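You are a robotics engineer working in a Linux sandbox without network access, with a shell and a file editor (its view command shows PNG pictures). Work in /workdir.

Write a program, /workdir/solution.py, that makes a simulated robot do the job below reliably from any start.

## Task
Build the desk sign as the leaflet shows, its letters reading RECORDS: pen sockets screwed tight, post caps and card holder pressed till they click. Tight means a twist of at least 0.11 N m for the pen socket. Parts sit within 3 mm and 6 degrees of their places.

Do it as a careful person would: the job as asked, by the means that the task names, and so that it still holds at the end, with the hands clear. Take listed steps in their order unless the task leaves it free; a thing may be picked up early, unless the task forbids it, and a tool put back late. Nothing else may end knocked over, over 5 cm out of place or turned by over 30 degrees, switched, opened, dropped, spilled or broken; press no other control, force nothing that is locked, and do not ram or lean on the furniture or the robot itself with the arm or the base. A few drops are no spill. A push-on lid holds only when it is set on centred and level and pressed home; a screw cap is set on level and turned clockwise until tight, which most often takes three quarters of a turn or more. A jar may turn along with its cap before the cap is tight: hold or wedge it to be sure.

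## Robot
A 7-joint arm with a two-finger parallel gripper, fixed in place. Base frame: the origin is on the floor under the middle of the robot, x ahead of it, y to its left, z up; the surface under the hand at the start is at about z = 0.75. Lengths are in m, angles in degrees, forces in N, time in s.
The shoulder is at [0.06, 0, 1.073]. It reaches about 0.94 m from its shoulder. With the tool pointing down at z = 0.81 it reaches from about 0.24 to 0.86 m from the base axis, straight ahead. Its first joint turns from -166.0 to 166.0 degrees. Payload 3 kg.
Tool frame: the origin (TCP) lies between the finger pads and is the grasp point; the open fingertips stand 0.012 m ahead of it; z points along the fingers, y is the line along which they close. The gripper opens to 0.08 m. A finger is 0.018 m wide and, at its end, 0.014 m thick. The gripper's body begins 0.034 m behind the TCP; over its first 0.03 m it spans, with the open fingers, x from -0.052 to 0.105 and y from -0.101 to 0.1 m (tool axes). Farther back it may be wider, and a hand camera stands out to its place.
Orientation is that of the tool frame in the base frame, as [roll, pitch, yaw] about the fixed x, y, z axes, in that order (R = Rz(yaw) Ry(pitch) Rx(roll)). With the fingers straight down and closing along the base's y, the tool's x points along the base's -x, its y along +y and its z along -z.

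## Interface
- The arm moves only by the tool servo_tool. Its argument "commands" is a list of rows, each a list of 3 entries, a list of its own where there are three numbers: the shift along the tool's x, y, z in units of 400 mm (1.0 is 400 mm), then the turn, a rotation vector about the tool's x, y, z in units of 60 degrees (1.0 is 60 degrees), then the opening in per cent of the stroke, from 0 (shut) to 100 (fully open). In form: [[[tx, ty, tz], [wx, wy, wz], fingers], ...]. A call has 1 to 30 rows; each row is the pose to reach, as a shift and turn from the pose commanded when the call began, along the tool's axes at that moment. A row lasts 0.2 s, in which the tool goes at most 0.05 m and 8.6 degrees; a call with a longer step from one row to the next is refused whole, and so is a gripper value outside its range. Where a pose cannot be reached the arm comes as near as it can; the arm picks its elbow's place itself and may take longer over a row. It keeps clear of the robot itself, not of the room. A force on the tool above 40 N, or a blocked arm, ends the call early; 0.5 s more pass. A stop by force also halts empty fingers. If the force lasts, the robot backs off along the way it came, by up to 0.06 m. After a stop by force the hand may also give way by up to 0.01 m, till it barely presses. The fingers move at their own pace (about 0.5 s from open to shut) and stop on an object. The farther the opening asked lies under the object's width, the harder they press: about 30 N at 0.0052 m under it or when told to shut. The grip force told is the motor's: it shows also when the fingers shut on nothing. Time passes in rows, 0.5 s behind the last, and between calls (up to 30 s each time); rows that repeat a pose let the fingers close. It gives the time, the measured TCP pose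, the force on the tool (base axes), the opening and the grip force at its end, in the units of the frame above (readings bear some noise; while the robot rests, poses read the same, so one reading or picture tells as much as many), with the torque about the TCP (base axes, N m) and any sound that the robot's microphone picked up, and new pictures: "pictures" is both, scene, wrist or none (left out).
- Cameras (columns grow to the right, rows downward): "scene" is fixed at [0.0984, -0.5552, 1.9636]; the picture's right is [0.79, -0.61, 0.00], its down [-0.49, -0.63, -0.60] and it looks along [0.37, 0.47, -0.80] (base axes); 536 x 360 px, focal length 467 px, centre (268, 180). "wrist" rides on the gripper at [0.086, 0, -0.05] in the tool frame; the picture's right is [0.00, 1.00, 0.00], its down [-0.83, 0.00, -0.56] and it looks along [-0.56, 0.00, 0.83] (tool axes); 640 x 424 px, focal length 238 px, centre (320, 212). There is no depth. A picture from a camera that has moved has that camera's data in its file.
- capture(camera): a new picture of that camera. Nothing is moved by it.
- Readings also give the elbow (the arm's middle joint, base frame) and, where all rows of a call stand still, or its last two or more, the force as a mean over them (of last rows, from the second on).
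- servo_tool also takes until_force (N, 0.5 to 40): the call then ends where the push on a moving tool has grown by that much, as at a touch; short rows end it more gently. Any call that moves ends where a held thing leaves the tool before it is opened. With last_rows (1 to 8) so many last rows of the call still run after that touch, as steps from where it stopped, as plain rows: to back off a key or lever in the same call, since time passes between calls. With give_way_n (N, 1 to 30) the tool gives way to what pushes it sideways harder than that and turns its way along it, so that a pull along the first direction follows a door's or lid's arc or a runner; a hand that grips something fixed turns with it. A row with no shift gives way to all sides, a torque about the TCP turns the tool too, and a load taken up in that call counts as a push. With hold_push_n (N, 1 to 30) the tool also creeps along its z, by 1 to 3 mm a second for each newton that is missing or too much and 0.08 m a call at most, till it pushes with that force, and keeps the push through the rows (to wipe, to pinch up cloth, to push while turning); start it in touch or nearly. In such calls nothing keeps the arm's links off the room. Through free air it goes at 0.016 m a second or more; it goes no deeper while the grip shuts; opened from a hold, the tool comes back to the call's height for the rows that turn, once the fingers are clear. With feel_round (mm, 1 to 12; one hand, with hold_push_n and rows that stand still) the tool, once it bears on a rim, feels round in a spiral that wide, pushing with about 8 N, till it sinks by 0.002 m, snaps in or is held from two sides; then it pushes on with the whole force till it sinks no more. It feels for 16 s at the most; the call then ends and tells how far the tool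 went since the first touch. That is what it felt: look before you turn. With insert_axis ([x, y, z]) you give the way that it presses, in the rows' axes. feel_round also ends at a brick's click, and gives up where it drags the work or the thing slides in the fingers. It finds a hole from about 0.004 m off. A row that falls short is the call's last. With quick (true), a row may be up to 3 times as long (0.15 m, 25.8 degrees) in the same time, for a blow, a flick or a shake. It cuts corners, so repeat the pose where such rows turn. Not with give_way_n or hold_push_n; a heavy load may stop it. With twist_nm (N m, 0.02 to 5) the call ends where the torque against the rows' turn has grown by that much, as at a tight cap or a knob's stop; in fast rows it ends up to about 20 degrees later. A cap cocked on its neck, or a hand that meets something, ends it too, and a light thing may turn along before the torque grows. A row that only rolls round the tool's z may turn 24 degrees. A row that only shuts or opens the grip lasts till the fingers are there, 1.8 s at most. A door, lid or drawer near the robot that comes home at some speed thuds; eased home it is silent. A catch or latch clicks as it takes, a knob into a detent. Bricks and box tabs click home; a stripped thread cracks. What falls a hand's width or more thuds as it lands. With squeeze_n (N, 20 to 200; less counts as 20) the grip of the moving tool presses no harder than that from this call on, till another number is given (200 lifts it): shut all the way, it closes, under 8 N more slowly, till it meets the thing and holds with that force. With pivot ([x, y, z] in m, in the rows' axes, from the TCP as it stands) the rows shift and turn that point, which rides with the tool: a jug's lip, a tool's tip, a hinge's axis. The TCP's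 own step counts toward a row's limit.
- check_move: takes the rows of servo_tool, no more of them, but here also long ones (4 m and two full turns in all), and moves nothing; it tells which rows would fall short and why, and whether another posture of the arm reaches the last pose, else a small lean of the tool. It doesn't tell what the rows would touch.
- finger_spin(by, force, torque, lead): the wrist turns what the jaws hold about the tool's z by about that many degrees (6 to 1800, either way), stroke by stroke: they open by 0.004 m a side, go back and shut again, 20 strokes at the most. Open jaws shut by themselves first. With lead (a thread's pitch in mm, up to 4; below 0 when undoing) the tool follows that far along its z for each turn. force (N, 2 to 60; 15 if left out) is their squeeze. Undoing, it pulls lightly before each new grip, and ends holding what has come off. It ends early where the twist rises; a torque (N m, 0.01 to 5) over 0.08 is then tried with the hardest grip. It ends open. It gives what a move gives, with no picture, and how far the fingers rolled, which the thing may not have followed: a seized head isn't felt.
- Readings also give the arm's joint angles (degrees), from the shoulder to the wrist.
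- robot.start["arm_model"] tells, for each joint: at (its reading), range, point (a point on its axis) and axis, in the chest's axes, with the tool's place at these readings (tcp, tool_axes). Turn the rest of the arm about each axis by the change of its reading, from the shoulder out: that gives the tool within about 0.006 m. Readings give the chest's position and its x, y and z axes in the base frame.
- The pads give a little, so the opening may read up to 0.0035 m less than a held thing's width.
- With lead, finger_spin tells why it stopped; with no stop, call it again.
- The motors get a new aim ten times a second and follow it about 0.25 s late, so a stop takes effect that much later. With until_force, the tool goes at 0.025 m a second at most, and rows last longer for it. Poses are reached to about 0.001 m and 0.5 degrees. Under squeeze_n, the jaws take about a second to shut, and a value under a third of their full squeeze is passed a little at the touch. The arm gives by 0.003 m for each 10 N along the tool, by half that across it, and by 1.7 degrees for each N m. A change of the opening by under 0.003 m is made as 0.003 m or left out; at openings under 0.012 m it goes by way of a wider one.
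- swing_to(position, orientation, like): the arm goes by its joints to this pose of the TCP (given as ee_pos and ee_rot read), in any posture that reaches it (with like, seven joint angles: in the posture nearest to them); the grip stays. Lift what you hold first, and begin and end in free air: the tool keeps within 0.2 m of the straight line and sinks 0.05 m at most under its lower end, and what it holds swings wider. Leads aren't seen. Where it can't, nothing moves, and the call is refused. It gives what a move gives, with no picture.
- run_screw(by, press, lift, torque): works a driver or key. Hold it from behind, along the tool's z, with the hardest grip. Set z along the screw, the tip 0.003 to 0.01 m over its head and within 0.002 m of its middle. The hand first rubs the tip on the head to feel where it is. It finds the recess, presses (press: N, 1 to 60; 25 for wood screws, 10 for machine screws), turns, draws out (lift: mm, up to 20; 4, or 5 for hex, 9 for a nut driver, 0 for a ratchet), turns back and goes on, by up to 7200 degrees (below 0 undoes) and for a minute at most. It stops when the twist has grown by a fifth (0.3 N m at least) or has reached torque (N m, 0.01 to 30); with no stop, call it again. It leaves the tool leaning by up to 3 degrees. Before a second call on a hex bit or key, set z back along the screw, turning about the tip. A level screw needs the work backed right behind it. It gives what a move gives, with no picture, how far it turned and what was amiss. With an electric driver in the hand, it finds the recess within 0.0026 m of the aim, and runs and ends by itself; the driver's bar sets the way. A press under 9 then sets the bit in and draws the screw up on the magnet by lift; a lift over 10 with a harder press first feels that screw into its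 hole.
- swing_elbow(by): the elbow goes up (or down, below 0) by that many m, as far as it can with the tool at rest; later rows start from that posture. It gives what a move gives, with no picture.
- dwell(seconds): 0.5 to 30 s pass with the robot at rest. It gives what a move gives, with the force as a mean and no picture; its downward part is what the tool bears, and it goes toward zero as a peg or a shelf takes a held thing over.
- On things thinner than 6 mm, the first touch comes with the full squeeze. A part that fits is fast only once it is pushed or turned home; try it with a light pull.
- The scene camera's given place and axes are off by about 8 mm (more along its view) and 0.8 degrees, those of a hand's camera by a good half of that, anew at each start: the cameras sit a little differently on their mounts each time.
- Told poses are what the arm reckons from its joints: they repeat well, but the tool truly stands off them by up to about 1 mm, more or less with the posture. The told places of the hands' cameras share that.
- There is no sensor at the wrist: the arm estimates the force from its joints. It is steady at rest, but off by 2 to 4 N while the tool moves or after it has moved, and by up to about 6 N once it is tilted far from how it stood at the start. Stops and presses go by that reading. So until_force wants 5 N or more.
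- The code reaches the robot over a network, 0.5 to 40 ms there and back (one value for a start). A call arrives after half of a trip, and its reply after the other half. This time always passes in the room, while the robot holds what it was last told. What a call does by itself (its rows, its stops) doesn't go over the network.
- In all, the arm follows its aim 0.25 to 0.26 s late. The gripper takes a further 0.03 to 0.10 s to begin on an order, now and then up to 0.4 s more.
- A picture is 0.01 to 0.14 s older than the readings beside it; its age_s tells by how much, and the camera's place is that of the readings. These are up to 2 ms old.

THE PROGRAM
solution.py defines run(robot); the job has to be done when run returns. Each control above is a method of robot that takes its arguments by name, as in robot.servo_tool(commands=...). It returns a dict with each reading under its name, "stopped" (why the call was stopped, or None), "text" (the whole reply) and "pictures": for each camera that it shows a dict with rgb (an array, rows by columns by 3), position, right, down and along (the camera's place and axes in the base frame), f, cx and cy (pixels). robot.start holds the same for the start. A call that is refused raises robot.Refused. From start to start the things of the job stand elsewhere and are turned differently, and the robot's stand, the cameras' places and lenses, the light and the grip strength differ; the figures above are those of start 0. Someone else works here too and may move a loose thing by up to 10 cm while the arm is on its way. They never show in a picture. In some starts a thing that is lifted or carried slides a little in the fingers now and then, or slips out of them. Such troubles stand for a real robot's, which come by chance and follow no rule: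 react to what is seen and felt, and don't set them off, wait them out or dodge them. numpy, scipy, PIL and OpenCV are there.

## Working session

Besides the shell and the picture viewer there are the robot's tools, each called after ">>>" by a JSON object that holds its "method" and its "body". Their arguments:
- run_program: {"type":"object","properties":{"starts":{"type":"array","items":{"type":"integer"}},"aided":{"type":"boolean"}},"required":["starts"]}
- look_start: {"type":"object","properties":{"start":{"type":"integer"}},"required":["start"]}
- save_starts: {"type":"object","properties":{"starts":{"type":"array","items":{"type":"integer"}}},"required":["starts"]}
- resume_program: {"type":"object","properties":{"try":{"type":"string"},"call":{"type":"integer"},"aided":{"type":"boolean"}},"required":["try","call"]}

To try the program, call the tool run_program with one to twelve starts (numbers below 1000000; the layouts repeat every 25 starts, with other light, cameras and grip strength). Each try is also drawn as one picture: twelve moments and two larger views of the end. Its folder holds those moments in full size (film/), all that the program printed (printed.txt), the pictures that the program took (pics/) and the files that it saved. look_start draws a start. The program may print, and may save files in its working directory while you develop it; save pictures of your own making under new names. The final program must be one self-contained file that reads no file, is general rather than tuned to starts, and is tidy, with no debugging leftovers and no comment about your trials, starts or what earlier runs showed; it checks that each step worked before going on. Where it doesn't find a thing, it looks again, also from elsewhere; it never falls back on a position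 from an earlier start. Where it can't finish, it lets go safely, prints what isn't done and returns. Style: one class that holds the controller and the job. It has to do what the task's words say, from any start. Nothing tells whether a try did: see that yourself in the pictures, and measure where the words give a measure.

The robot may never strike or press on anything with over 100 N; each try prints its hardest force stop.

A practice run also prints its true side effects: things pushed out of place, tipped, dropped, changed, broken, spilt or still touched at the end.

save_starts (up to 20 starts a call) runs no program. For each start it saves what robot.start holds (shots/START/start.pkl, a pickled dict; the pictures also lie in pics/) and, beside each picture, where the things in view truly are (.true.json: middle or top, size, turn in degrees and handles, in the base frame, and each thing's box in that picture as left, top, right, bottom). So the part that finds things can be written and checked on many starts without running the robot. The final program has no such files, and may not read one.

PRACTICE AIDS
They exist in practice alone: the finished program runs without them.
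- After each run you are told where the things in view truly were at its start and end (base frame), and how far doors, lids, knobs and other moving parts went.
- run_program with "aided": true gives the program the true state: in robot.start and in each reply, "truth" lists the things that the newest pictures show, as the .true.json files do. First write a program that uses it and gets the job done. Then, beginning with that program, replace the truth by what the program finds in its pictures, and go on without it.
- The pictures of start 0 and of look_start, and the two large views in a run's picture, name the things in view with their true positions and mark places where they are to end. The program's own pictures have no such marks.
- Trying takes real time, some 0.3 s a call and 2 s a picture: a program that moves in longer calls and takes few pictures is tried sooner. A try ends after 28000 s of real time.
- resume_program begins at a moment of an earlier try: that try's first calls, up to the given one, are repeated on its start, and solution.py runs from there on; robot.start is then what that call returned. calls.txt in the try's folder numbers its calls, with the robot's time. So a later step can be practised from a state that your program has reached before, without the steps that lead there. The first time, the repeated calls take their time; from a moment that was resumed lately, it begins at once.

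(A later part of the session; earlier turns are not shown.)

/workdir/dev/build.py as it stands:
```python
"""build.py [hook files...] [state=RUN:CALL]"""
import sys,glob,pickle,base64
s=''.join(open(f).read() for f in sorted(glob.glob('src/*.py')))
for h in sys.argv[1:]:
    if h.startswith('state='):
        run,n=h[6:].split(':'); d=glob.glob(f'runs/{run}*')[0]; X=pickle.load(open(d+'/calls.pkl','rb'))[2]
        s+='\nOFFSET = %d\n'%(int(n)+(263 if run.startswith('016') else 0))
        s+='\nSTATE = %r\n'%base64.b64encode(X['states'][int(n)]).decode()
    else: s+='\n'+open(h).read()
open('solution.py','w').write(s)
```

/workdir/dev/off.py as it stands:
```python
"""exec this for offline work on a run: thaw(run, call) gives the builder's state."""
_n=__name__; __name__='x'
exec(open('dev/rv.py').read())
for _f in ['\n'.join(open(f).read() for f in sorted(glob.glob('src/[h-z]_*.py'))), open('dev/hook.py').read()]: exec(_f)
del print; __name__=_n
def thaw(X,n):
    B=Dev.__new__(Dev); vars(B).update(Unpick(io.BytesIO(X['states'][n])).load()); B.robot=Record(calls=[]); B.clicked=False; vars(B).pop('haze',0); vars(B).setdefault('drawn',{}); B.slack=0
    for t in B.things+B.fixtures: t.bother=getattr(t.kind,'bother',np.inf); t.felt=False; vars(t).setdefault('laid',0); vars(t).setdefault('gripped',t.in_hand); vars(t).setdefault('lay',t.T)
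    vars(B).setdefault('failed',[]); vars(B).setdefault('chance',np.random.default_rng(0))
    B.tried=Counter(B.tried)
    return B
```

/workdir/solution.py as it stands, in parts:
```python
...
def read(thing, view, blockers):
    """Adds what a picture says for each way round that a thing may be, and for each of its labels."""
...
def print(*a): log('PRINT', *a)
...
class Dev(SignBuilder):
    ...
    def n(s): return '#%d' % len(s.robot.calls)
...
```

>>> {"method": "run_program", "body": {"starts": [119,120,121,122,123,124,126,127,128,129,130,131]}}

```text
start 119: the program ran to its end; ended at 1478 s after 790 calls; force stops 0; side effects: none; picture: runs/039_start119/film.png
truly, at the start (base frame, m): sign plinth middle [0.635, -0.09, 0.766], turned -90.0 degrees; letter block middle [0.565, 0.265, 0.78], turned -90.0 degrees; letter block middle [0.63, 0.235, 0.78], turned -90.0 degrees; letter block middle [0.565, 0.145, 0.78], turned -90.0 degrees; letter block middle [0.565, 0.325, 0.78], turned -90.0 degrees; letter block middle [0.798, 0.231, 0.772], turned -172.0 degrees; letter block middle [0.63, 0.295, 0.78], turned -90.0 degrees; letter block middle [0.449, 0.128, 0.772], turned 29.0 degrees; grooved post middle [0.698, 0.33, 0.802], turned -90.0 degrees; grooved post middle [0.698, 0.275, 0.802], turned -90.0 degrees; name plate middle [0.75, 0.235, 0.788], turned -90.0 degrees; red desk pen middle [0.734, -0.513, 0.834], turned -90.0 degrees; blue desk pen middle [0.735, -0.453, 0.834], turned -90.0 degrees; clip pot middle [0.58, -0.429, 0.781], turned -31.0 degrees; card pack middle [0.735, -0.35, 0.794], turned -90.0 degrees; violet inkpot middle [0.498, -0.405, 0.765], turned -33.0 degrees
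truly, at the end (base frame, m): sign plinth middle [0.634, -0.092, 0.766], turned -90.0 degrees; letter block middle [0.574, -0.131, 0.786], turned -90.0 degrees; letter block middle [0.575, -0.012, 0.786], turned -90.0 degrees; letter block middle [0.575, -0.052, 0.786], turned -91.0 degrees; letter block middle [0.575, -0.091, 0.786], turned -90.0 degrees; letter block middle [0.575, 0.029, 0.786], turned -90.0 degrees; letter block middle [0.575, -0.171, 0.786], turned -90.0 degrees; letter block middle [0.574, -0.212, 0.786], turned -91.0 degrees; grooved post middle [0.693, -0.002, 0.802], turned -90.0 degrees; grooved post middle [0.692, -0.182, 0.802], turned 90.0 degrees; name plate middle [0.692, -0.092, 0.804], turned -90.0 degrees; red desk pen middle [0.627, -0.169, 0.854], turned -105.0 degrees; blue desk pen middle [0.628, -0.22, 0.854], turned 74.0 degrees; clip pot middle [0.629, 0.034, 0.783], turned 73.0 degrees; card pack middle [0.629, -0.04, 0.804], turned -90.0 degrees; violet inkpot middle [0.628, -0.111, 0.793], turned -91.0 degrees
the letter slipped out; the letter slipped out; the sign is built; calls 790 cpu 101

start 120: the program ran to its end; ended at 1409 s after 716 calls; force stops 0; side effects: none; picture: runs/039_start120/film.png
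truly, at the start (base frame, m): sign plinth middle [0.589, 0.005, 0.766], turned -89.0 degrees; letter block middle [0.515, 0.365, 0.78], turned -90.0 degrees; letter block middle [0.58, 0.335, 0.78], turned -90.0 degrees; letter block middle [0.439, 0.305, 0.772], turned -163.0 degrees; letter block middle [0.515, 0.425, 0.78], turned -90.0 degrees; letter block middle [0.738, 0.363, 0.772], turned -24.0 degrees; letter block middle [0.58, 0.395, 0.78], turned -90.0 degrees; letter block middle [0.356, 0.224, 0.772], turned -3.0 degrees; grooved post middle [0.648, 0.43, 0.802], turned -90.0 degrees; grooved post middle [0.648, 0.375, 0.802], turned -90.0 degrees; name plate middle [0.7, 0.335, 0.788], turned -90.0 degrees; red desk pen middle [0.684, -0.413, 0.834], turned -90.0 degrees; blue desk pen middle [0.685, -0.353, 0.834], turned -90.0 degrees; clip pot middle [0.489, -0.302, 0.781], turned -8.0 degrees; card pack middle [0.685, -0.25, 0.794], turned -90.0 degrees; violet inkpot middle [0.549, -0.364, 0.791], turned 88.0 degrees
truly, at the end (base frame, m): sign plinth middle [0.586, 0.002, 0.766], turned -88.0 degrees; letter block middle [0.527, -0.041, 0.786], turned -86.0 degrees; letter block middle [0.523, 0.08, 0.786], turned -88.0 degrees; letter block middle [0.524, 0.04, 0.786], turned -89.0 degrees; letter block middle [0.526, -0.001, 0.786], turned -88.0 degrees; letter block middle [0.522, 0.12, 0.786], turned -88.0 degrees; letter block middle [0.529, -0.08, 0.786], turned -88.0 degrees; letter block middle [0.53, -0.12, 0.786], turned -88.0 degrees; grooved post middle [0.641, 0.093, 0.802], turned -88.0 degrees; grooved post middle [0.647, -0.087, 0.802], turned 92.0 degrees; name plate middle [0.645, 0.003, 0.804], turned -88.0 degrees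; red desk pen middle [0.583, -0.074, 0.854], turned -27.0 degrees; blue desk pen middle [0.584, -0.129, 0.854], turned 91.0 degrees; clip pot middle [0.575, 0.127, 0.783], turned 82.0 degrees; card pack middle [0.578, 0.053, 0.804], turned -87.0 degrees; violet inkpot middle [0.581, -0.018, 0.793], turned 92.0 degrees
the letter slipped out; the sign is built; calls 716 cpu 83

start 121: the program ran to its end; ended at 1364 s after 734 calls; force stops 0; side effects: none; picture: runs/039_start121/film.png
truly, at the start (base frame, m): sign plinth middle [0.635, 0.06, 0.766], turned -90.0 degrees; letter block middle [0.565, 0.415, 0.78], turned -90.0 degrees; letter block middle [0.783, 0.378, 0.772], turned -96.0 degrees; letter block middle [0.487, 0.347, 0.772], turned -7.0 degrees; letter block middle [0.565, 0.475, 0.78], turned -90.0 degrees; letter block middle [0.63, 0.325, 0.78], turned -90.0 degrees; letter block middle [0.63, 0.445, 0.78], turned -90.0 degrees; letter block middle [0.449, 0.285, 0.772], turned -46.0 degrees; grooved post middle [0.698, 0.48, 0.802], turned -90.0 degrees; grooved post middle [0.698, 0.425, 0.802], turned -90.0 degrees; name plate middle [0.75, 0.385, 0.788], turned -90.0 degrees; red desk pen middle [0.734, -0.363, 0.834], turned -90.0 degrees; blue desk pen middle [0.735, -0.303, 0.834], turned -90.0 degrees; clip pot middle [0.633, -0.294, 0.781], turned 140.0 degrees; card pack middle [0.735, -0.2, 0.794], turned -90.0 degrees; violet inkpot middle [0.487, -0.242, 0.765], turned 16.0 degrees
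truly, at the end (base frame, m): sign plinth middle [0.634, 0.059, 0.766], turned -90.0 degrees; letter block middle [0.574, 0.178, 0.786], turned -91.0 degrees; letter block middle [0.574, 0.139, 0.786], turned -90.0 degrees; letter block middle [0.575, 0.098, 0.786], turned -90.0 degrees; letter block middle [0.574, 0.059, 0.786], turned -90.0 degrees; letter block middle [0.574, 0.019, 0.786], turned -90.0 degrees; letter block middle [0.574, -0.022, 0.786], turned -90.0 degrees; letter block middle [0.573, -0.062, 0.786], turned -90.0 degrees; grooved post middle [0.691, -0.032, 0.802], turned 90.0 degrees; grooved post middle [0.692, 0.148, 0.802], turned -90.0 degrees; name plate middle [0.691, 0.058, 0.804], turned -90.0 degrees; red desk pen middle [0.628, -0.017, 0.854], turned -120.0 degrees; blue desk pen middle [0.628, -0.069, 0.854], turned -15.0 degrees; clip pot middle [0.628, 0.185, 0.783], turned -84.0 degrees; card pack middle [0.629, 0.11, 0.804], turned -90.0 degrees; violet inkpot middle [0.628, 0.039, 0.793], turned -90.0 degrees
the post cap is not where it was; the sign is built; calls 734 cpu 76

start 122: the program ran to its end; ended at 1355 s after 688 calls; force stops 0; side effects: none; picture: runs/039_start122/film.png
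truly, at the start (base frame, m): sign plinth middle [0.591, 0.004, 0.766], turned -93.0 degrees; letter block middle [0.515, 0.365, 0.78], turned -90.0 degrees; letter block middle [0.58, 0.335, 0.78], turned -90.0 degrees; letter block middle [0.432, 0.243, 0.772], turned 13.0 degrees; letter block middle [0.515, 0.425, 0.78], turned -90.0 degrees; letter block middle [0.58, 0.275, 0.78], turned -90.0 degrees; letter block middle [0.58, 0.395, 0.78], turned -90.0 degrees; letter block middle [0.371, 0.282, 0.772], turned -36.0 degrees; grooved post middle [0.648, 0.43, 0.802], turned -90.0 degrees; grooved post middle [0.648, 0.375, 0.802], turned -90.0 degrees; name plate middle [0.7, 0.335, 0.788], turned -90.0 degrees; red desk pen middle [0.684, -0.413, 0.834], turned -90.0 degrees; blue desk pen middle [0.685, -0.353, 0.834], turned -90.0 degrees; clip pot middle [0.528, -0.36, 0.781], turned 83.0 degrees; card pack middle [0.685, -0.25, 0.794], turned -90.0 degrees; violet inkpot middle [0.524, -0.214, 0.791], turned 164.0 degrees
truly, at the end (base frame, m): sign plinth middle [0.589, 0.002, 0.766], turned -93.0 degrees; letter block middle [0.527, -0.035, 0.786], turned -93.0 degrees; letter block middle [0.533, 0.085, 0.786], turned -93.0 degrees; letter block middle [0.531, 0.045, 0.786], turned -93.0 degrees; letter block middle [0.529, 0.005, 0.786], turned -93.0 degrees; letter block middle [0.535, 0.125, 0.786], turned -93.0 degrees; letter block middle [0.525, -0.075, 0.786], turned -94.0 degrees; letter block middle [0.523, -0.115, 0.786], turned -93.0 degrees; grooved post middle [0.642, -0.091, 0.802], turned 87.0 degrees; grooved post middle [0.651, 0.089, 0.802], turned -93.0 degrees; name plate middle [0.646, 0.0, 0.804], turned -93.0 degrees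; red desk pen middle [0.579, -0.072, 0.854], turned -107.0 degrees; blue desk pen middle [0.575, -0.129, 0.854], turned -108.0 degrees; clip pot middle [0.589, 0.129, 0.783], turned -54.0 degrees; card pack middle [0.586, 0.055, 0.804], turned -93.0 degrees; violet inkpot middle [0.582, -0.018, 0.793], turned 87.0 degrees
the sign is built; calls 688 cpu 87

start 123: the program ran to its end; ended at 1282 s after 665 calls; force stops 0; side effects: none; picture: runs/039_start123/film.png
truly, at the start (base frame, m): sign plinth middle [0.35, -0.477, 0.766], turned -135.0 degrees; letter block middle [0.552, -0.177, 0.78], turned -135.0 degrees; letter block middle [0.753, -0.299, 0.772], turned 167.0 degrees; letter block middle [0.467, -0.262, 0.78], turned -135.0 degrees; letter block middle [0.685, -0.367, 0.772], turned -114.0 degrees; letter block middle [0.534, -0.286, 0.78], turned -135.0 degrees; letter block middle [0.619, -0.202, 0.78], turned -135.0 degrees; letter block middle [0.377, -0.15, 0.772], turned -167.0 degrees; grooved post middle [0.692, -0.225, 0.802], turned -135.0 degrees; grooved post middle [0.653, -0.264, 0.802], turned -135.0 degrees; name plate middle [0.661, -0.329, 0.788], turned -135.0 degrees; red desk pen middle [0.121, -0.847, 0.834], turned -135.0 degrees; blue desk pen middle [0.164, -0.804, 0.834], turned -135.0 degrees; clip pot middle [-0.041, -0.66, 0.768], turned -135.0 degrees; card pack middle [0.237, -0.732, 0.794], turned -135.0 degrees; violet inkpot middle [0.112, -0.636, 0.791], turned 159.0 degrees
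truly, at the end (base frame, m): sign plinth middle [0.349, -0.476, 0.766], turned -135.0 degrees; letter block middle [0.278, -0.462, 0.786], turned -135.0 degrees; letter block middle [0.363, -0.377, 0.786], turned -135.0 degrees; letter block middle [0.335, -0.405, 0.786], turned -136.0 degrees; letter block middle [0.306, -0.434, 0.786], turned -135.0 degrees; letter block middle [0.392, -0.35, 0.786], turned -135.0 degrees; letter block middle [0.249, -0.49, 0.786], turned -135.0 degrees; letter block middle [0.221, -0.518, 0.786], turned -134.0 degrees; grooved post middle [0.454, -0.454, 0.802], turned -136.0 degrees; grooved post middle [0.326, -0.581, 0.802], turned 45.0 degrees; name plate middle [0.389, -0.517, 0.804], turned -135.0 degrees; red desk pen middle [0.292, -0.524, 0.854], turned -135.0 degrees; blue desk pen middle [0.253, -0.563, 0.854], turned 30.0 degrees; clip pot middle [0.434, -0.383, 0.783], turned -29.0 degrees; card pack middle [0.381, -0.437, 0.804], turned -135.0 degrees; violet inkpot middle [0.331, -0.486, 0.793], turned -135.0 degrees
the clip pot is not where it was; the sign is built; calls 665 cpu 88

start 124: the program ran to its end; ended at 1322 s after 653 calls; force stops 0; side effects: none; picture: runs/039_start124/film.png
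truly, at the start (base frame, m): sign plinth middle [0.456, -0.442, 0.766], turned -135.0 degrees; letter block middle [0.658, -0.141, 0.78], turned -135.0 degrees; letter block middle [0.808, -0.335, 0.758], turned 21.0 degrees; letter block middle [0.573, -0.226, 0.78], turned -135.0 degrees; letter block middle [0.7, -0.099, 0.78], turned -135.0 degrees; letter block middle [0.763, -0.354, 0.772], turned 123.0 degrees; letter block middle [0.725, -0.166, 0.78], turned -135.0 degrees; letter block middle [0.615, -0.184, 0.78], turned -135.0 degrees; grooved post middle [0.798, -0.19, 0.802], turned -135.0 degrees; grooved post middle [0.759, -0.228, 0.802], turned -135.0 degrees; name plate middle [0.767, -0.293, 0.788], turned -135.0 degrees; red desk pen middle [0.227, -0.811, 0.834], turned -135.0 degrees; blue desk pen middle [0.27, -0.769, 0.834], turned -135.0 degrees; clip pot middle [0.117, -0.697, 0.781], turned -135.0 degrees; card pack middle [0.343, -0.697, 0.794], turned -135.0 degrees; violet inkpot middle [0.182, -0.593, 0.791], turned -38.0 degrees
truly, at the end (base frame, m): sign plinth middle [0.455, -0.441, 0.766], turned -136.0 degrees; letter block middle [0.499, -0.314, 0.786], turned -136.0 degrees; letter block middle [0.47, -0.343, 0.786], turned -136.0 degrees; letter block middle [0.442, -0.37, 0.786], turned -136.0 degrees; letter block middle [0.413, -0.398, 0.786], turned -136.0 degrees; letter block middle [0.384, -0.427, 0.786], turned -136.0 degrees; letter block middle [0.355, -0.454, 0.786], turned -136.0 degrees; letter block middle [0.327, -0.482, 0.786], turned -136.0 degrees; grooved post middle [0.431, -0.545, 0.802], turned 45.0 degrees; grooved post middle [0.56, -0.42, 0.802], turned -136.0 degrees; name plate middle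 [0.495, -0.482, 0.804], turned -136.0 degrees; red desk pen middle [0.397, -0.49, 0.854], turned 180.0 degrees; blue desk pen middle [0.357, -0.529, 0.854], turned 89.0 degrees; clip pot middle [0.541, -0.349, 0.783], turned 91.0 degrees; card pack middle [0.487, -0.402, 0.804], turned -136.0 degrees; violet inkpot middle [0.436, -0.451, 0.793], turned -136.0 degrees
the sign is built; calls 653 cpu 103

start 126: the program ran to its end; ended at 1385 s after 719 calls; force stops 0; side effects: none; picture: runs/039_start126/film.png
truly, at the start (base frame, m): sign plinth middle [0.585, 0.01, 0.766], turned -90.0 degrees; letter block middle [0.759, 0.263, 0.763], turned 0.0 degrees; letter block middle [0.58, 0.335, 0.78], turned -90.0 degrees; letter block middle [0.426, 0.234, 0.772], turned 160.0 degrees; letter block middle [0.515, 0.425, 0.78], turned -90.0 degrees; letter block middle [0.58, 0.275, 0.78], turned -90.0 degrees; letter block middle [0.741, 0.355, 0.772], turned -154.0 degrees; letter block middle [0.515, 0.305, 0.78], turned -90.0 degrees; grooved post middle [0.648, 0.43, 0.802], turned -90.0 degrees; grooved post middle [0.648, 0.375, 0.802], turned -90.0 degrees; name plate middle [0.7, 0.335, 0.788], turned -90.0 degrees; red desk pen middle [0.684, -0.413, 0.834], turned -90.0 degrees; blue desk pen middle [0.685, -0.353, 0.834], turned -90.0 degrees; clip pot middle [0.514, -0.189, 0.781], turned -147.0 degrees; card pack middle [0.685, -0.25, 0.794], turned -90.0 degrees; violet inkpot middle [0.563, -0.347, 0.791], turned -48.0 degrees
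truly, at the end (base frame, m): sign plinth middle [0.584, 0.009, 0.766], turned -90.0 degrees; letter block middle [0.524, -0.031, 0.786], turned -90.0 degrees; letter block middle [0.525, 0.089, 0.786], turned -90.0 degrees; letter block middle [0.525, 0.049, 0.786], turned -90.0 degrees; letter block middle [0.524, 0.009, 0.786], turned -90.0 degrees; letter block middle [0.525, 0.129, 0.786], turned -90.0 degrees; letter block middle [0.523, -0.072, 0.786], turned -90.0 degrees; letter block middle [0.524, -0.111, 0.786], turned -90.0 degrees; grooved post middle [0.641, -0.082, 0.802], turned 90.0 degrees; grooved post middle [0.642, 0.098, 0.802], turned -90.0 degrees; name plate middle [0.642, 0.008, 0.804], turned -90.0 degrees; red desk pen middle [0.579, -0.066, 0.854], turned -92.0 degrees; blue desk pen middle [0.577, -0.121, 0.854], turned 60.0 degrees; clip pot middle [0.579, 0.135, 0.783], turned -58.0 degrees; card pack middle [0.579, 0.059, 0.804], turned -90.0 degrees; violet inkpot middle [0.578, -0.012, 0.793], turned -91.0 degrees
the sign is built; calls 719 cpu 105

start 127: the program ran to its end; ended at 1514 s after 829 calls; force stops 0; side effects: none; picture: runs/039_start127/film.png
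truly, at the start (base frame, m): sign plinth middle [0.644, -0.147, 0.766], turned -90.0 degrees; letter block middle [0.565, 0.215, 0.78], turned -90.0 degrees; letter block middle [0.63, 0.185, 0.78], turned -90.0 degrees; letter block middle [0.565, 0.095, 0.78], turned -90.0 degrees; letter block middle [0.565, 0.275, 0.78], turned -90.0 degrees; letter block middle [0.63, 0.125, 0.78], turned -90.0 degrees; letter block middle [0.63, 0.245, 0.78], turned -90.0 degrees; letter block middle [0.493, 0.136, 0.772], turned 44.0 degrees; grooved post middle [0.698, 0.28, 0.802], turned -90.0 degrees; grooved post middle [0.698, 0.225, 0.802], turned -90.0 degrees; name plate middle [0.75, 0.185, 0.788], turned -90.0 degrees; red desk pen middle [0.726, -0.561, 0.834], turned -87.0 degrees; blue desk pen middle [0.723, -0.501, 0.834], turned -87.0 degrees; clip pot middle [0.589, -0.552, 0.781], turned -159.0 degrees; card pack middle [0.718, -0.398, 0.794], turned -87.0 degrees; violet inkpot middle [0.551, -0.433, 0.791], turned 130.0 degrees
truly, at the end (base frame, m): sign plinth middle [0.644, -0.148, 0.766], turned -90.0 degrees; letter block middle [0.584, -0.028, 0.786], turned -90.0 degrees; letter block middle [0.584, -0.068, 0.786], turned -90.0 degrees; letter block middle [0.584, -0.108, 0.786], turned -90.0 degrees; letter block middle [0.584, -0.148, 0.786], turned -90.0 degrees; letter block middle [0.584, -0.189, 0.786], turned -89.0 degrees; letter block middle [0.584, -0.228, 0.786], turned -90.0 degrees; letter block middle [0.585, -0.268, 0.786], turned -90.0 degrees; grooved post middle [0.702, -0.238, 0.802], turned 90.0 degrees; grooved post middle [0.701, -0.058, 0.802], turned -90.0 degrees; name plate middle [0.702, -0.148, 0.804], turned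 -90.0 degrees; red desk pen middle [0.638, -0.224, 0.854], turned -89.0 degrees; blue desk pen middle [0.637, -0.28, 0.854], turned 31.0 degrees; clip pot middle [0.638, -0.022, 0.783], turned -38.0 degrees; card pack middle [0.637, -0.097, 0.804], turned 91.0 degrees; violet inkpot middle [0.638, -0.168, 0.793], turned 90.0 degrees
the post cap slipped out; the letter slipped out; the red pen has moved; the sign is built; calls 829 cpu 98

start 128: the program ran to its end; ended at 1163 s after 583 calls; force stops 0; side effects: none; picture: runs/039_start128/film.png
truly, at the start (base frame, m): sign plinth middle [0.585, -0.04, 0.766], turned -90.0 degrees; letter block middle [0.515, 0.315, 0.78], turned -90.0 degrees; letter block middle [0.58, 0.285, 0.78], turned -90.0 degrees; letter block middle [0.515, 0.195, 0.78], turned -90.0 degrees; letter block middle [0.515, 0.375, 0.78], turned -90.0 degrees; letter block middle [0.58, 0.225, 0.78], turned -90.0 degrees; letter block middle [0.743, 0.242, 0.772], turned 99.0 degrees; letter block middle [0.414, 0.253, 0.772], turned -159.0 degrees; grooved post middle [0.648, 0.38, 0.802], turned -90.0 degrees; grooved post middle [0.648, 0.325, 0.802], turned -90.0 degrees; name plate middle [0.7, 0.285, 0.788], turned -90.0 degrees; red desk pen middle [0.684, -0.463, 0.834], turned -90.0 degrees; blue desk pen middle [0.685, -0.403, 0.834], turned -90.0 degrees; clip pot middle [0.525, -0.46, 0.781], turned -90.0 degrees; card pack middle [0.685, -0.3, 0.794], turned -90.0 degrees; violet inkpot middle [0.499, -0.389, 0.791], turned -161.0 degrees
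truly, at the end (base frame, m): sign plinth middle [0.583, -0.041, 0.766], turned -90.0 degrees; letter block middle [0.523, -0.081, 0.786], turned -90.0 degrees; letter block middle [0.524, 0.039, 0.786], turned -91.0 degrees; letter block middle [0.523, -0.001, 0.786], turned -90.0 degrees; letter block middle [0.524, -0.041, 0.786], turned -90.0 degrees; letter block middle [0.524, 0.079, 0.786], turned -92.0 degrees; letter block middle [0.523, -0.121, 0.786], turned -90.0 degrees; letter block middle [0.523, -0.162, 0.786], turned -90.0 degrees; grooved post middle [0.642, 0.048, 0.802], turned -90.0 degrees; grooved post middle [0.641, -0.132, 0.802], turned 90.0 degrees; name plate middle [0.641, -0.042, 0.804], turned -90.0 degrees; red desk pen middle [0.578, -0.117, 0.854], turned -90.0 degrees; blue desk pen middle [0.577, -0.171, 0.854], turned 74.0 degrees; clip pot middle [0.578, 0.085, 0.783], turned 90.0 degrees; card pack middle [0.577, 0.01, 0.804], turned -90.0 degrees; violet inkpot middle [0.577, -0.062, 0.793], turned -90.0 degrees
the sign is built; calls 583 cpu 66

start 129: the program ran to its end; ended at 1448 s after 745 calls; force stops 0; side effects: none; picture: runs/039_start129/film.png
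truly, at the start (base frame, m): sign plinth middle [0.585, 0.01, 0.766], turned -90.0 degrees; letter block middle [0.733, 0.29, 0.772], turned -140.0 degrees; letter block middle [0.581, 0.339, 0.78], turned -102.0 degrees; letter block middle [0.498, 0.265, 0.78], turned -102.0 degrees; letter block middle [0.536, 0.441, 0.78], turned -102.0 degrees; letter block middle [0.568, 0.28, 0.78], turned -102.0 degrees; letter block middle [0.593, 0.398, 0.78], turned -102.0 degrees; letter block middle [0.511, 0.323, 0.78], turned -102.0 degrees; grooved post middle [0.667, 0.418, 0.802], turned -102.0 degrees; grooved post middle [0.655, 0.364, 0.802], turned -102.0 degrees; name plate middle [0.698, 0.314, 0.788], turned -102.0 degrees; red desk pen middle [0.679, -0.409, 0.834], turned -92.0 degrees; blue desk pen middle [0.682, -0.349, 0.834], turned -92.0 degrees; clip pot middle [0.587, -0.401, 0.781], turned -67.0 degrees; card pack middle [0.686, -0.247, 0.794], turned -92.0 degrees; violet inkpot middle [0.489, -0.342, 0.791], turned 118.0 degrees
truly, at the end (base frame, m): sign plinth middle [0.582, 0.008, 0.766], turned -90.0 degrees; letter block middle [0.522, -0.031, 0.786], turned -90.0 degrees; letter block middle [0.523, 0.089, 0.786], turned -90.0 degrees; letter block middle [0.522, 0.049, 0.786], turned -91.0 degrees; letter block middle [0.522, 0.008, 0.786], turned -90.0 degrees; letter block middle [0.523, 0.128, 0.786], turned -90.0 degrees; letter block middle [0.522, -0.071, 0.786], turned -90.0 degrees; letter block middle [0.521, -0.111, 0.786], turned -89.0 degrees; grooved post middle [0.639, -0.082, 0.802], turned 90.0 degrees; grooved post middle [0.64, 0.098, 0.802], turned -90.0 degrees; name plate middle [0.64, 0.007, 0.804], turned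 -90.0 degrees; red desk pen middle [0.575, -0.067, 0.854], turned -90.0 degrees; blue desk pen middle [0.576, -0.12, 0.854], turned 104.0 degrees; clip pot middle [0.577, 0.134, 0.783], turned -109.0 degrees; card pack middle [0.577, 0.06, 0.804], turned -90.0 degrees; violet inkpot middle [0.576, -0.011, 0.793], turned 90.0 degrees
the blue pen slipped out; the sign is built; calls 745 cpu 139

start 130: the program ran to its end; ended at 1310 s after 707 calls; force stops 0; side effects: none; picture: runs/039_start130/film.png
truly, at the start (base frame, m): sign plinth middle [0.685, -0.04, 0.766], turned -90.0 degrees; letter block middle [0.615, 0.315, 0.78], turned -90.0 degrees; letter block middle [0.835, 0.281, 0.772], turned -91.0 degrees; letter block middle [0.615, 0.195, 0.78], turned -90.0 degrees; letter block middle [0.615, 0.375, 0.78], turned -90.0 degrees; letter block middle [0.68, 0.225, 0.78], turned -90.0 degrees; letter block middle [0.68, 0.345, 0.78], turned -90.0 degrees; letter block middle [0.508, 0.185, 0.772], turned -53.0 degrees; grooved post middle [0.748, 0.38, 0.802], turned -90.0 degrees; grooved post middle [0.748, 0.325, 0.802], turned -90.0 degrees; name plate middle [0.8, 0.285, 0.788], turned -90.0 degrees; red desk pen middle [0.784, -0.463, 0.834], turned -90.0 degrees; blue desk pen middle [0.785, -0.403, 0.834], turned -90.0 degrees; clip pot middle [0.625, -0.46, 0.781], turned -90.0 degrees; card pack middle [0.785, -0.3, 0.794], turned -90.0 degrees; violet inkpot middle [0.589, -0.411, 0.791], turned 73.0 degrees
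truly, at the end (base frame, m): sign plinth middle [0.683, -0.041, 0.766], turned -91.0 degrees; letter block middle [0.625, 0.079, 0.786], turned -91.0 degrees; letter block middle [0.625, 0.04, 0.786], turned -91.0 degrees; letter block middle [0.624, -0.001, 0.786], turned -90.0 degrees; letter block middle [0.624, -0.04, 0.786], turned -90.0 degrees; letter block middle [0.624, -0.08, 0.786], turned -91.0 degrees; letter block middle [0.623, -0.121, 0.786], turned -90.0 degrees; letter block middle [0.623, -0.161, 0.786], turned -91.0 degrees; grooved post middle [0.742, 0.049, 0.802], turned -91.0 degrees; grooved post middle [0.741, -0.132, 0.802], turned 89.0 degrees; name plate middle [0.741, -0.042, 0.804], turned -90.0 degrees; red desk pen middle [0.677, -0.117, 0.854], turned -90.0 degrees; blue desk pen middle [0.677, -0.171, 0.854], turned 74.0 degrees; clip pot middle [0.678, 0.085, 0.783], turned -44.0 degrees; card pack middle [0.678, 0.01, 0.804], turned -90.0 degrees; violet inkpot middle [0.677, -0.061, 0.793], turned 89.0 degrees
the red pen has moved; the sign is built; calls 707 cpu 77

start 131: the program ran to its end; ended at 1254 s after 663 calls; force stops 0; side effects: none; picture: runs/039_start131/film.png
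truly, at the start (base frame, m): sign plinth middle [0.585, 0.06, 0.766], turned -90.0 degrees; letter block middle [0.515, 0.415, 0.78], turned -90.0 degrees; letter block middle [0.747, 0.391, 0.772], turned 88.0 degrees; letter block middle [0.515, 0.295, 0.78], turned -90.0 degrees; letter block middle [0.515, 0.475, 0.78], turned -90.0 degrees; letter block middle [0.749, 0.471, 0.772], turned 163.0 degrees; letter block middle [0.734, 0.324, 0.772], turned 178.0 degrees; letter block middle [0.357, 0.296, 0.772], turned 155.0 degrees; grooved post middle [0.648, 0.48, 0.802], turned -90.0 degrees; grooved post middle [0.648, 0.425, 0.802], turned -90.0 degrees; name plate middle [0.7, 0.385, 0.788], turned -90.0 degrees; red desk pen middle [0.665, -0.368, 0.834], turned -91.0 degrees; blue desk pen middle [0.667, -0.308, 0.834], turned -91.0 degrees; clip pot middle [0.576, -0.232, 0.781], turned -146.0 degrees; card pack middle [0.669, -0.205, 0.794], turned -91.0 degrees; violet inkpot middle [0.52, -0.117, 0.783], turned 65.0 degrees
truly, at the end (base frame, m): sign plinth middle [0.584, 0.058, 0.766], turned -90.0 degrees; letter block middle [0.524, 0.178, 0.786], turned -90.0 degrees; letter block middle [0.524, 0.138, 0.786], turned -90.0 degrees; letter block middle [0.524, 0.098, 0.786], turned -90.0 degrees; letter block middle [0.524, 0.058, 0.786], turned -90.0 degrees; letter block middle [0.524, 0.018, 0.786], turned -90.0 degrees; letter block middle [0.525, -0.022, 0.786], turned -90.0 degrees; letter block middle [0.525, -0.061, 0.786], turned -90.0 degrees; grooved post middle [0.642, 0.149, 0.802], turned -90.0 degrees; grooved post middle [0.642, -0.032, 0.802], turned 90.0 degrees; name plate middle [0.642, 0.059, 0.804], turned -90.0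 degrees; red desk pen middle [0.578, -0.017, 0.854], turned -135.0 degrees; blue desk pen middle [0.579, -0.07, 0.854], turned 88.0 degrees; clip pot middle [0.578, 0.185, 0.783], turned -10.0 degrees; card pack middle [0.578, 0.109, 0.804], turned -89.0 degrees; violet inkpot middle [0.578, 0.039, 0.793], turned 90.0 degrees
the pen socket is not where it was; the sign is built; calls 663 cpu 76
```

```bash
cd /workdir && cat dev/ends.py && cat dev/fin.py && python dev/fin.py $(ls runs | grep ^039)
```

```text
"""ends.py FILE: lines 'start: x y x y ...' (mm; plinth, 7 letters, 2 posts, plate, red, blue, pot, pack, inkpot)"""
import sys,numpy as np
N=dict(plate=(0,58),red=(76,-6),blue=(130,-6),pot=(-126,-6),pack=(-51,-6),ink=(20,-6)); ALL=[]
for l in open(sys.argv[1]):
    s,v=l.split(':'); P=np.array(v.split(),float).reshape(-1,2); c=P[0]; let=P[1:8]
    fwd=P[10]-let.mean(0); y=fwd/np.linalg.norm(fwd); x=np.array([y[1],-y[0]])
    order=np.argsort(let@x); po=np.argsort(P[8:10]@x)
    A=np.vstack([[0,0],[0,0],[(40*k,-60) for k in range(-3,4)],[(-89.5,58),(89.5,58)],N['pot'],N['ink']]); Bp=np.vstack([c,c,let[order],P[8:10][po],P[13],P[15]])
    a,b=A-A.mean(0),Bp-Bp.mean(0); t=np.arctan2((a[:,0]*b[:,1]-a[:,1]*b[:,0]).sum(),(a*b).sum()); R=np.array([[np.cos(t),-np.sin(t)],[np.sin(t),np.cos(t)]])
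    loc=lambda p:(p-Bp.mean(0))@R+A.mean(0)
    rest=np.linalg.norm(loc(Bp)-A,axis=1).max(); e={k:loc(P[10+i])-v for i,(k,v) in enumerate(N.items())}; ALL.append(list(e.values()))
    print(s,'others<=%.1f'%rest,' '.join('%s %.1f(%.1f,%.1f)'%(k,np.linalg.norm(d),*d) for k,d in e.items() if k in('plate','red','blue','pack')))
print('mean',dict(zip(N,np.mean(ALL,0).round(1).tolist())),'sd',dict(zip(N,np.std(ALL,0).round(1).tolist())))
"""fin.py RUN... : the closing look at the sign"""
exec(open('dev/off.py').read())
ims=[]
for r in sys.argv[1:]:
    start,calls,X=load_run(r); P=X['plinth']
    tr=[t for t in X['trace'] if t[1]=='plinth']; n=tr[-1][0]; P=tr[-1][2]
    def eye_of(k): return place(inverse(P),np.array(calls[k-1][2]['pictures']['wrist']['position']))
    ns=[k for k in range(max(n-60,20),len(calls)+1) if 'wrist' in calls[k-1][2]['pictures']]
    v=view_of(calls,min(ns[::-1],key=lambda k:round(norm(eye_of(k)-[0,-.13,.25])/.02)),X['mount'])
    eye=place(inverse(P),v.T[:3,3]); c=np.array([0,0,.05]); z=unit(c-eye); x=unit(np.cross(z,UP)); y=np.cross(z,x)
    u,w=np.meshgrid(np.linspace(-.78,.78,420),np.linspace(-.42,.48,242))
    pts=place(P,eye+.25*(z+u[...,None]*x+w[...,None]*y))
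    im=(255*(cv2.remap(v.rgb,project(v,pts).astype(np.float32),None,cv2.INTER_CUBIC)/255)**.7).astype(np.uint8)
    cv2.putText(im,r,(2,12),0,.45,(0,255,255)); ims.append(im)
sheet(ims,3)
```

View /workdir/v/a.png

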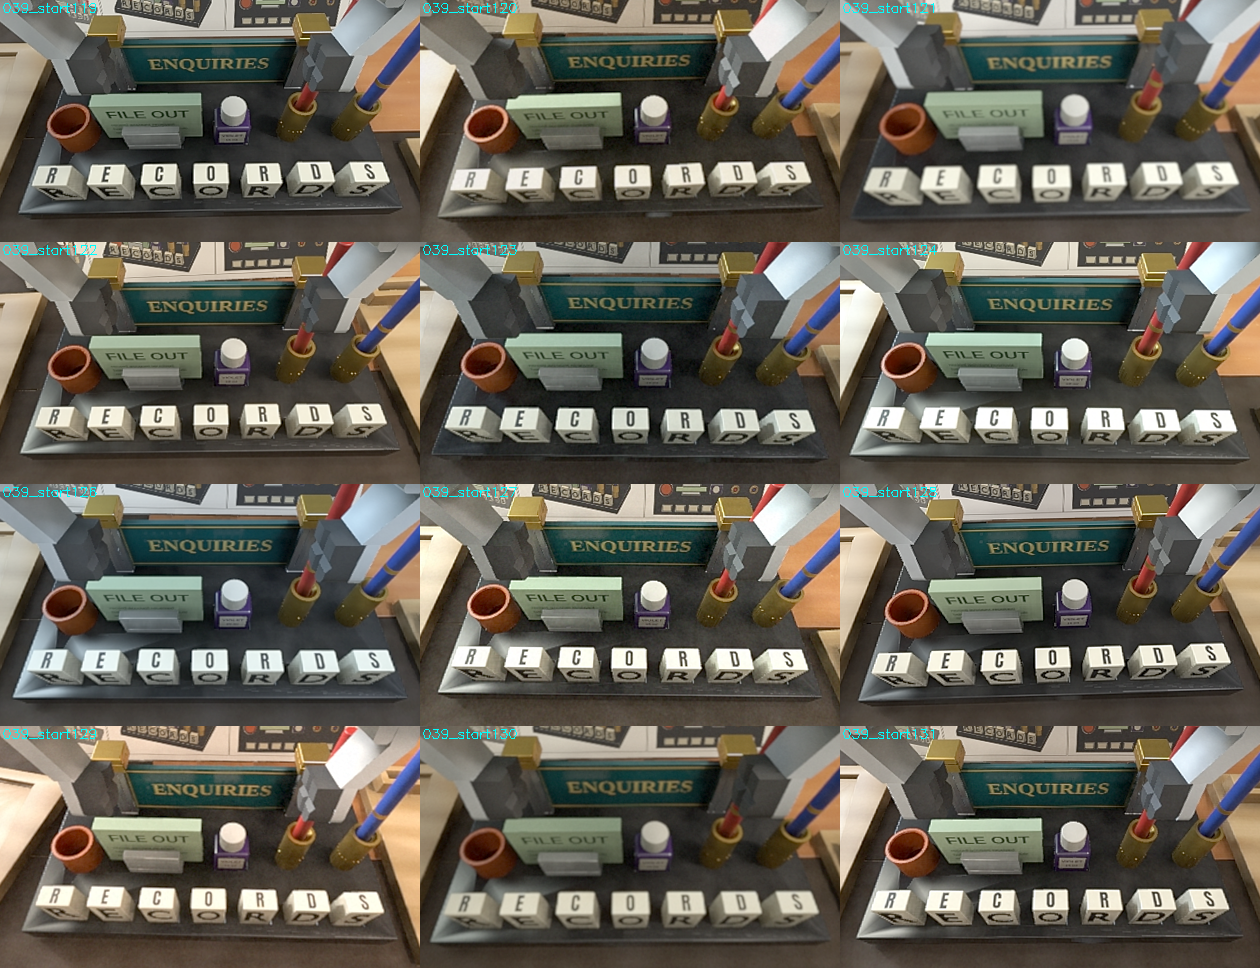

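```bash
cd /workdir && cat > /tmp/e39.txt <<'EOF'
119: 634 -92 574 -131 575 -12 575 -52 575 -91 575 29 575 -171 574 -212 693 -2 692 -182 692 -92 627 -169 628 -220 629 34 629 -40 628 -111
120: 586 2 527 -41 523 80 524 40 526 -1 522 120 529 -80 530 -120 641 93 647 -87 645 3 583 -74 584 -129 575 127 578 53 581 -18
121: 634 59 574 178 574 139 575 98 574 59 574 19 574 -22 573 -62 691 -32 692 148 691 58 628 -17 628 -69 628 185 629 110 628 39
122: 589 2 527 -35 533 85 531 45 529 5 535 125 525 -75 523 -115 642 -91 651 89 646 0 579 -72 575 -129 589 129 586 55 582 -18
123: 349 -476 278 -462 363 -377 335 -405 306 -434 392 -350 249 -490 221 -518 454 -454 326 -581 389 -517 292 -524 253 -563 434 -383 381 -437 331 -486
124: 455 -441 499 -314 470 -343 442 -370 413 -398 384 -427 355 -454 327 -482 431 -545 560 -420 495 -482 397 -490 357 -529 541 -349 487 -402 436 -451
126: 584 9 524 -31 525 89 525 49 524 9 525 129 523 -72 524 -111 641 -82 642 98 642 8 579 -66 577 -121 579 135 579 59 578 -12
127: 644 -148 584 -28 584 -68 584 -108 584 -148 584 -189 584 -228 585 -268 702 -238 701 -58 702 -148 638 -224 637 -280 638 -22 637 -97 638 -168
128: 583 -41 523 -81 524 39 523 -1 524 -41 524 79 523 -121 523 -162 642 48 641 -132 641 -42 578 -117 577 -171 578 85 577 10 577 -62
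129: 582 8 522 -31 523 89 522 49 522 8 523 128 522 -71 521 -111 639 -82 640 98 640 7 575 -67 576 -120 577 134 577 60 576 -11
130: 683 -41 625 79 625 40 624 -1 624 -40 624 -80 623 -121 623 -161 742 49 741 -132 741 -42 677 -117 677 -171 678 85 678 10 677 -61
131: 584 58 524 178 524 138 524 98 524 58 524 18 525 -22 525 -61 642 149 642 -32 642 59 578 -17 579 -70 578 185 578 109 578 39
EOF
python dev/ends.py /tmp/e39.txt; for r in runs/039*; do echo $r $(grep -c "snap" $r/log.txt) $(grep "finger" $r/log.txt | grep -o "fingers rolled': [0-9.]*" | tr '\n' ' '); done; grep -h "finger" runs/039_start119/log.txt | head
```

```text
119 others<=1.0 plate 0.5(0.0,-0.5) red 1.8(1.3,-1.2) blue 1.7(-1.7,0.1) pack 0.7(-0.7,0.3)
120 others<=1.2 plate 1.3(0.7,1.1) red 0.7(-0.5,0.6) blue 0.6(0.5,-0.3) pack 0.6(-0.6,-0.1)
121 others<=1.2 plate 1.0(0.3,-0.9) red 0.6(-0.5,0.3) blue 2.6(-2.5,0.5) pack 1.1(-0.5,1.0)
122 others<=0.8 plate 1.2(-0.8,-0.8) red 1.6(-1.6,-0.2) blue 2.1(1.6,-1.3) pack 1.8(-1.8,0.5)
123 others<=0.9 plate 0.8(0.2,-0.7) red 2.0(-2.0,-0.1) blue 0.9(-0.9,0.1) pack 1.0(0.5,0.8)
124 others<=0.9 plate 0.8(-0.3,-0.7) red 0.8(-0.5,0.6) blue 1.5(1.3,0.6) pack 0.7(0.6,0.4)
126 others<=1.1 plate 0.2(0.1,-0.1) red 2.0(-1.4,1.4) blue 0.5(-0.4,-0.2) pack 0.8(0.6,0.6)
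127 others<=0.9 plate 0.1(0.1,-0.0) red 0.2(-0.0,-0.2) blue 2.4(2.0,-1.3) pack 0.9(-0.0,-0.9)
128 others<=0.9 plate 0.4(0.3,-0.3) red 1.1(-0.4,1.0) blue 0.5(-0.4,0.3) pack 0.7(-0.4,-0.6)
129 others<=0.9 plate 0.9(0.9,-0.0) red 0.8(-0.7,-0.5) blue 1.9(-1.7,0.9) pack 0.9(-0.7,0.6)
130 others<=1.1 plate 0.8(0.6,-0.6) red 0.1(0.0,-0.1) blue 0.3(0.0,0.3) pack 0.0(0.0,-0.0)
131 others<=1.1 plate 0.5(-0.4,-0.2) red 0.8(-0.6,-0.4) blue 1.7(-1.6,0.4) pack 0.4(0.4,-0.0)
mean {'plate': [0.1, -0.3], 'red': [-0.6, 0.1], 'blue': [-0.3, -0.0], 'pot': [-0.2, -0.1], 'pack': [-0.2, 0.2], 'ink': [-0.1, -0.0]} sd {'plate': [0.5, 0.5], 'red': [0.8, 0.7], 'blue': [1.4, 0.7], 'pot': [0.4, 0.3], 'pack': [0.7, 0.5], 'ink': [0.5, 0.3]}
runs/039_start119 3 fingers rolled': 1080.0 fingers rolled': 346.0 fingers rolled': 960.0 fingers rolled': 466.0
runs/039_start120 3 fingers rolled': 1080.0 fingers rolled': 346.0 fingers rolled': 960.0 fingers rolled': 477.0
runs/039_start121 3 fingers rolled': 1080.0 fingers rolled': 336.0 fingers rolled': 1080.0 fingers rolled': 362.0
runs/039_start122 3 fingers rolled': 1080.0 fingers rolled': 336.0 fingers rolled': 1080.0 fingers rolled': 346.0
runs/039_start123 3 fingers rolled': 970.0 fingers rolled': 455.0 fingers rolled': 970.0 fingers rolled': 467.0
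runs/039_start124 3 fingers rolled': 1080.0 fingers rolled': 336.0 fingers rolled': 1080.0 fingers rolled': 346.0
runs/039_start126 3 fingers rolled': 960.0 fingers rolled': 467.0 fingers rolled': 1080.0 fingers rolled': 347.0
runs/039_start127 3 fingers rolled': 960.0 fingers rolled': 466.0 fingers rolled': 960.0 fingers rolled': 450.0
runs/039_start128 3 fingers rolled': 1080.0 fingers rolled': 336.0 fingers rolled': 1080.0 fingers rolled': 336.0
runs/039_start129 3 fingers rolled': 1080.0 fingers rolled': 347.0 fingers rolled': 960.0 fingers rolled': 480.0
runs/039_start130 3 fingers rolled': 1080.0 fingers rolled': 350.0 fingers rolled': 1080.0 fingers rolled': 336.0
runs/039_start131 3 fingers rolled': 1080.0 fingers rolled': 347.0 fingers rolled': 960.0 fingers rolled': 466.0
     #167 finger by=1080 force=15 torque=0.16 lead=1.25 z 59.3 F [1.2, 1.0, 0.1] gap 34.9  {'fingers rolled': 1080.0, 'strokes': 7}
     #168 finger by=1080 force=15 torque=0.16 lead=1.25 z 59.8 F [-0.5, 0.4, -1.8] gap 34.9 the twist at the wrist rose to the torque asked for {'fingers rolled': 346.0, 'strokes': 4}
     #246 finger by=1080 force=15 torque=0.16 lead=1.25 z 60.4 F [1.2, 0.3, -1.5] gap 34.9  {'fingers rolled': 960.0, 'strokes': 6}
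     #247 finger by=1080 force=15 torque=0.16 lead=1.25 z 60.2 F [0.6, -0.5, 0.3] gap 34.7 the twist at the wrist rose to the torque asked for {'fingers rolled': 466.0, 'strokes': 5}
```

```bash
cd /workdir && rm -rf /tmp/src_039 && cp -r src /tmp/src_039 && python dev/build.py && wc solution.py && grep -n "open(\|pickle\|import \|truth\|log(" solution.py && python - <<'EOF'
import ast,re
s=open('solution.py').read(); t=ast.parse(s)
names=[n.name for n in ast.walk(t) if isinstance(n,(ast.FunctionDef,ast.ClassDef))]
names+=[x.id for n in t.body if isinstance(n,ast.Assign) for tg in n.targets for x in ast.walk(tg) if isinstance(x,ast.Name)]
print('used once only:',[n for n in set(names) if len(re.findall(r'\b'+n+r'\b',s))<2])
EOF
md5sum solution.py; cp solution.py /tmp/final_040.py
```

```text
  2507  16658 131859 solution.py
7:import itertools
8:from collections import Counter
10:import cv2
11:import numpy as np
12:from scipy.optimize import linear_sum_assignment
13:from scipy.spatial.transform import Rotation
385:    hues = -np.diff(np.log(rgb + 20), axis=2)
529:PAINTS = {                              # of log(red / green), log(green / blue) and brightness
547:        a, b = -np.diff(np.log(rgb + 8), axis=2).transpose(2, 0, 1)
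1030:    return min(facing / pixel ** 2, 1) * (-np.log(1.02 - agreed) - 0.4)
used once only: []
e77202d59f1639f039df464918b6ac4a  solution.py
```

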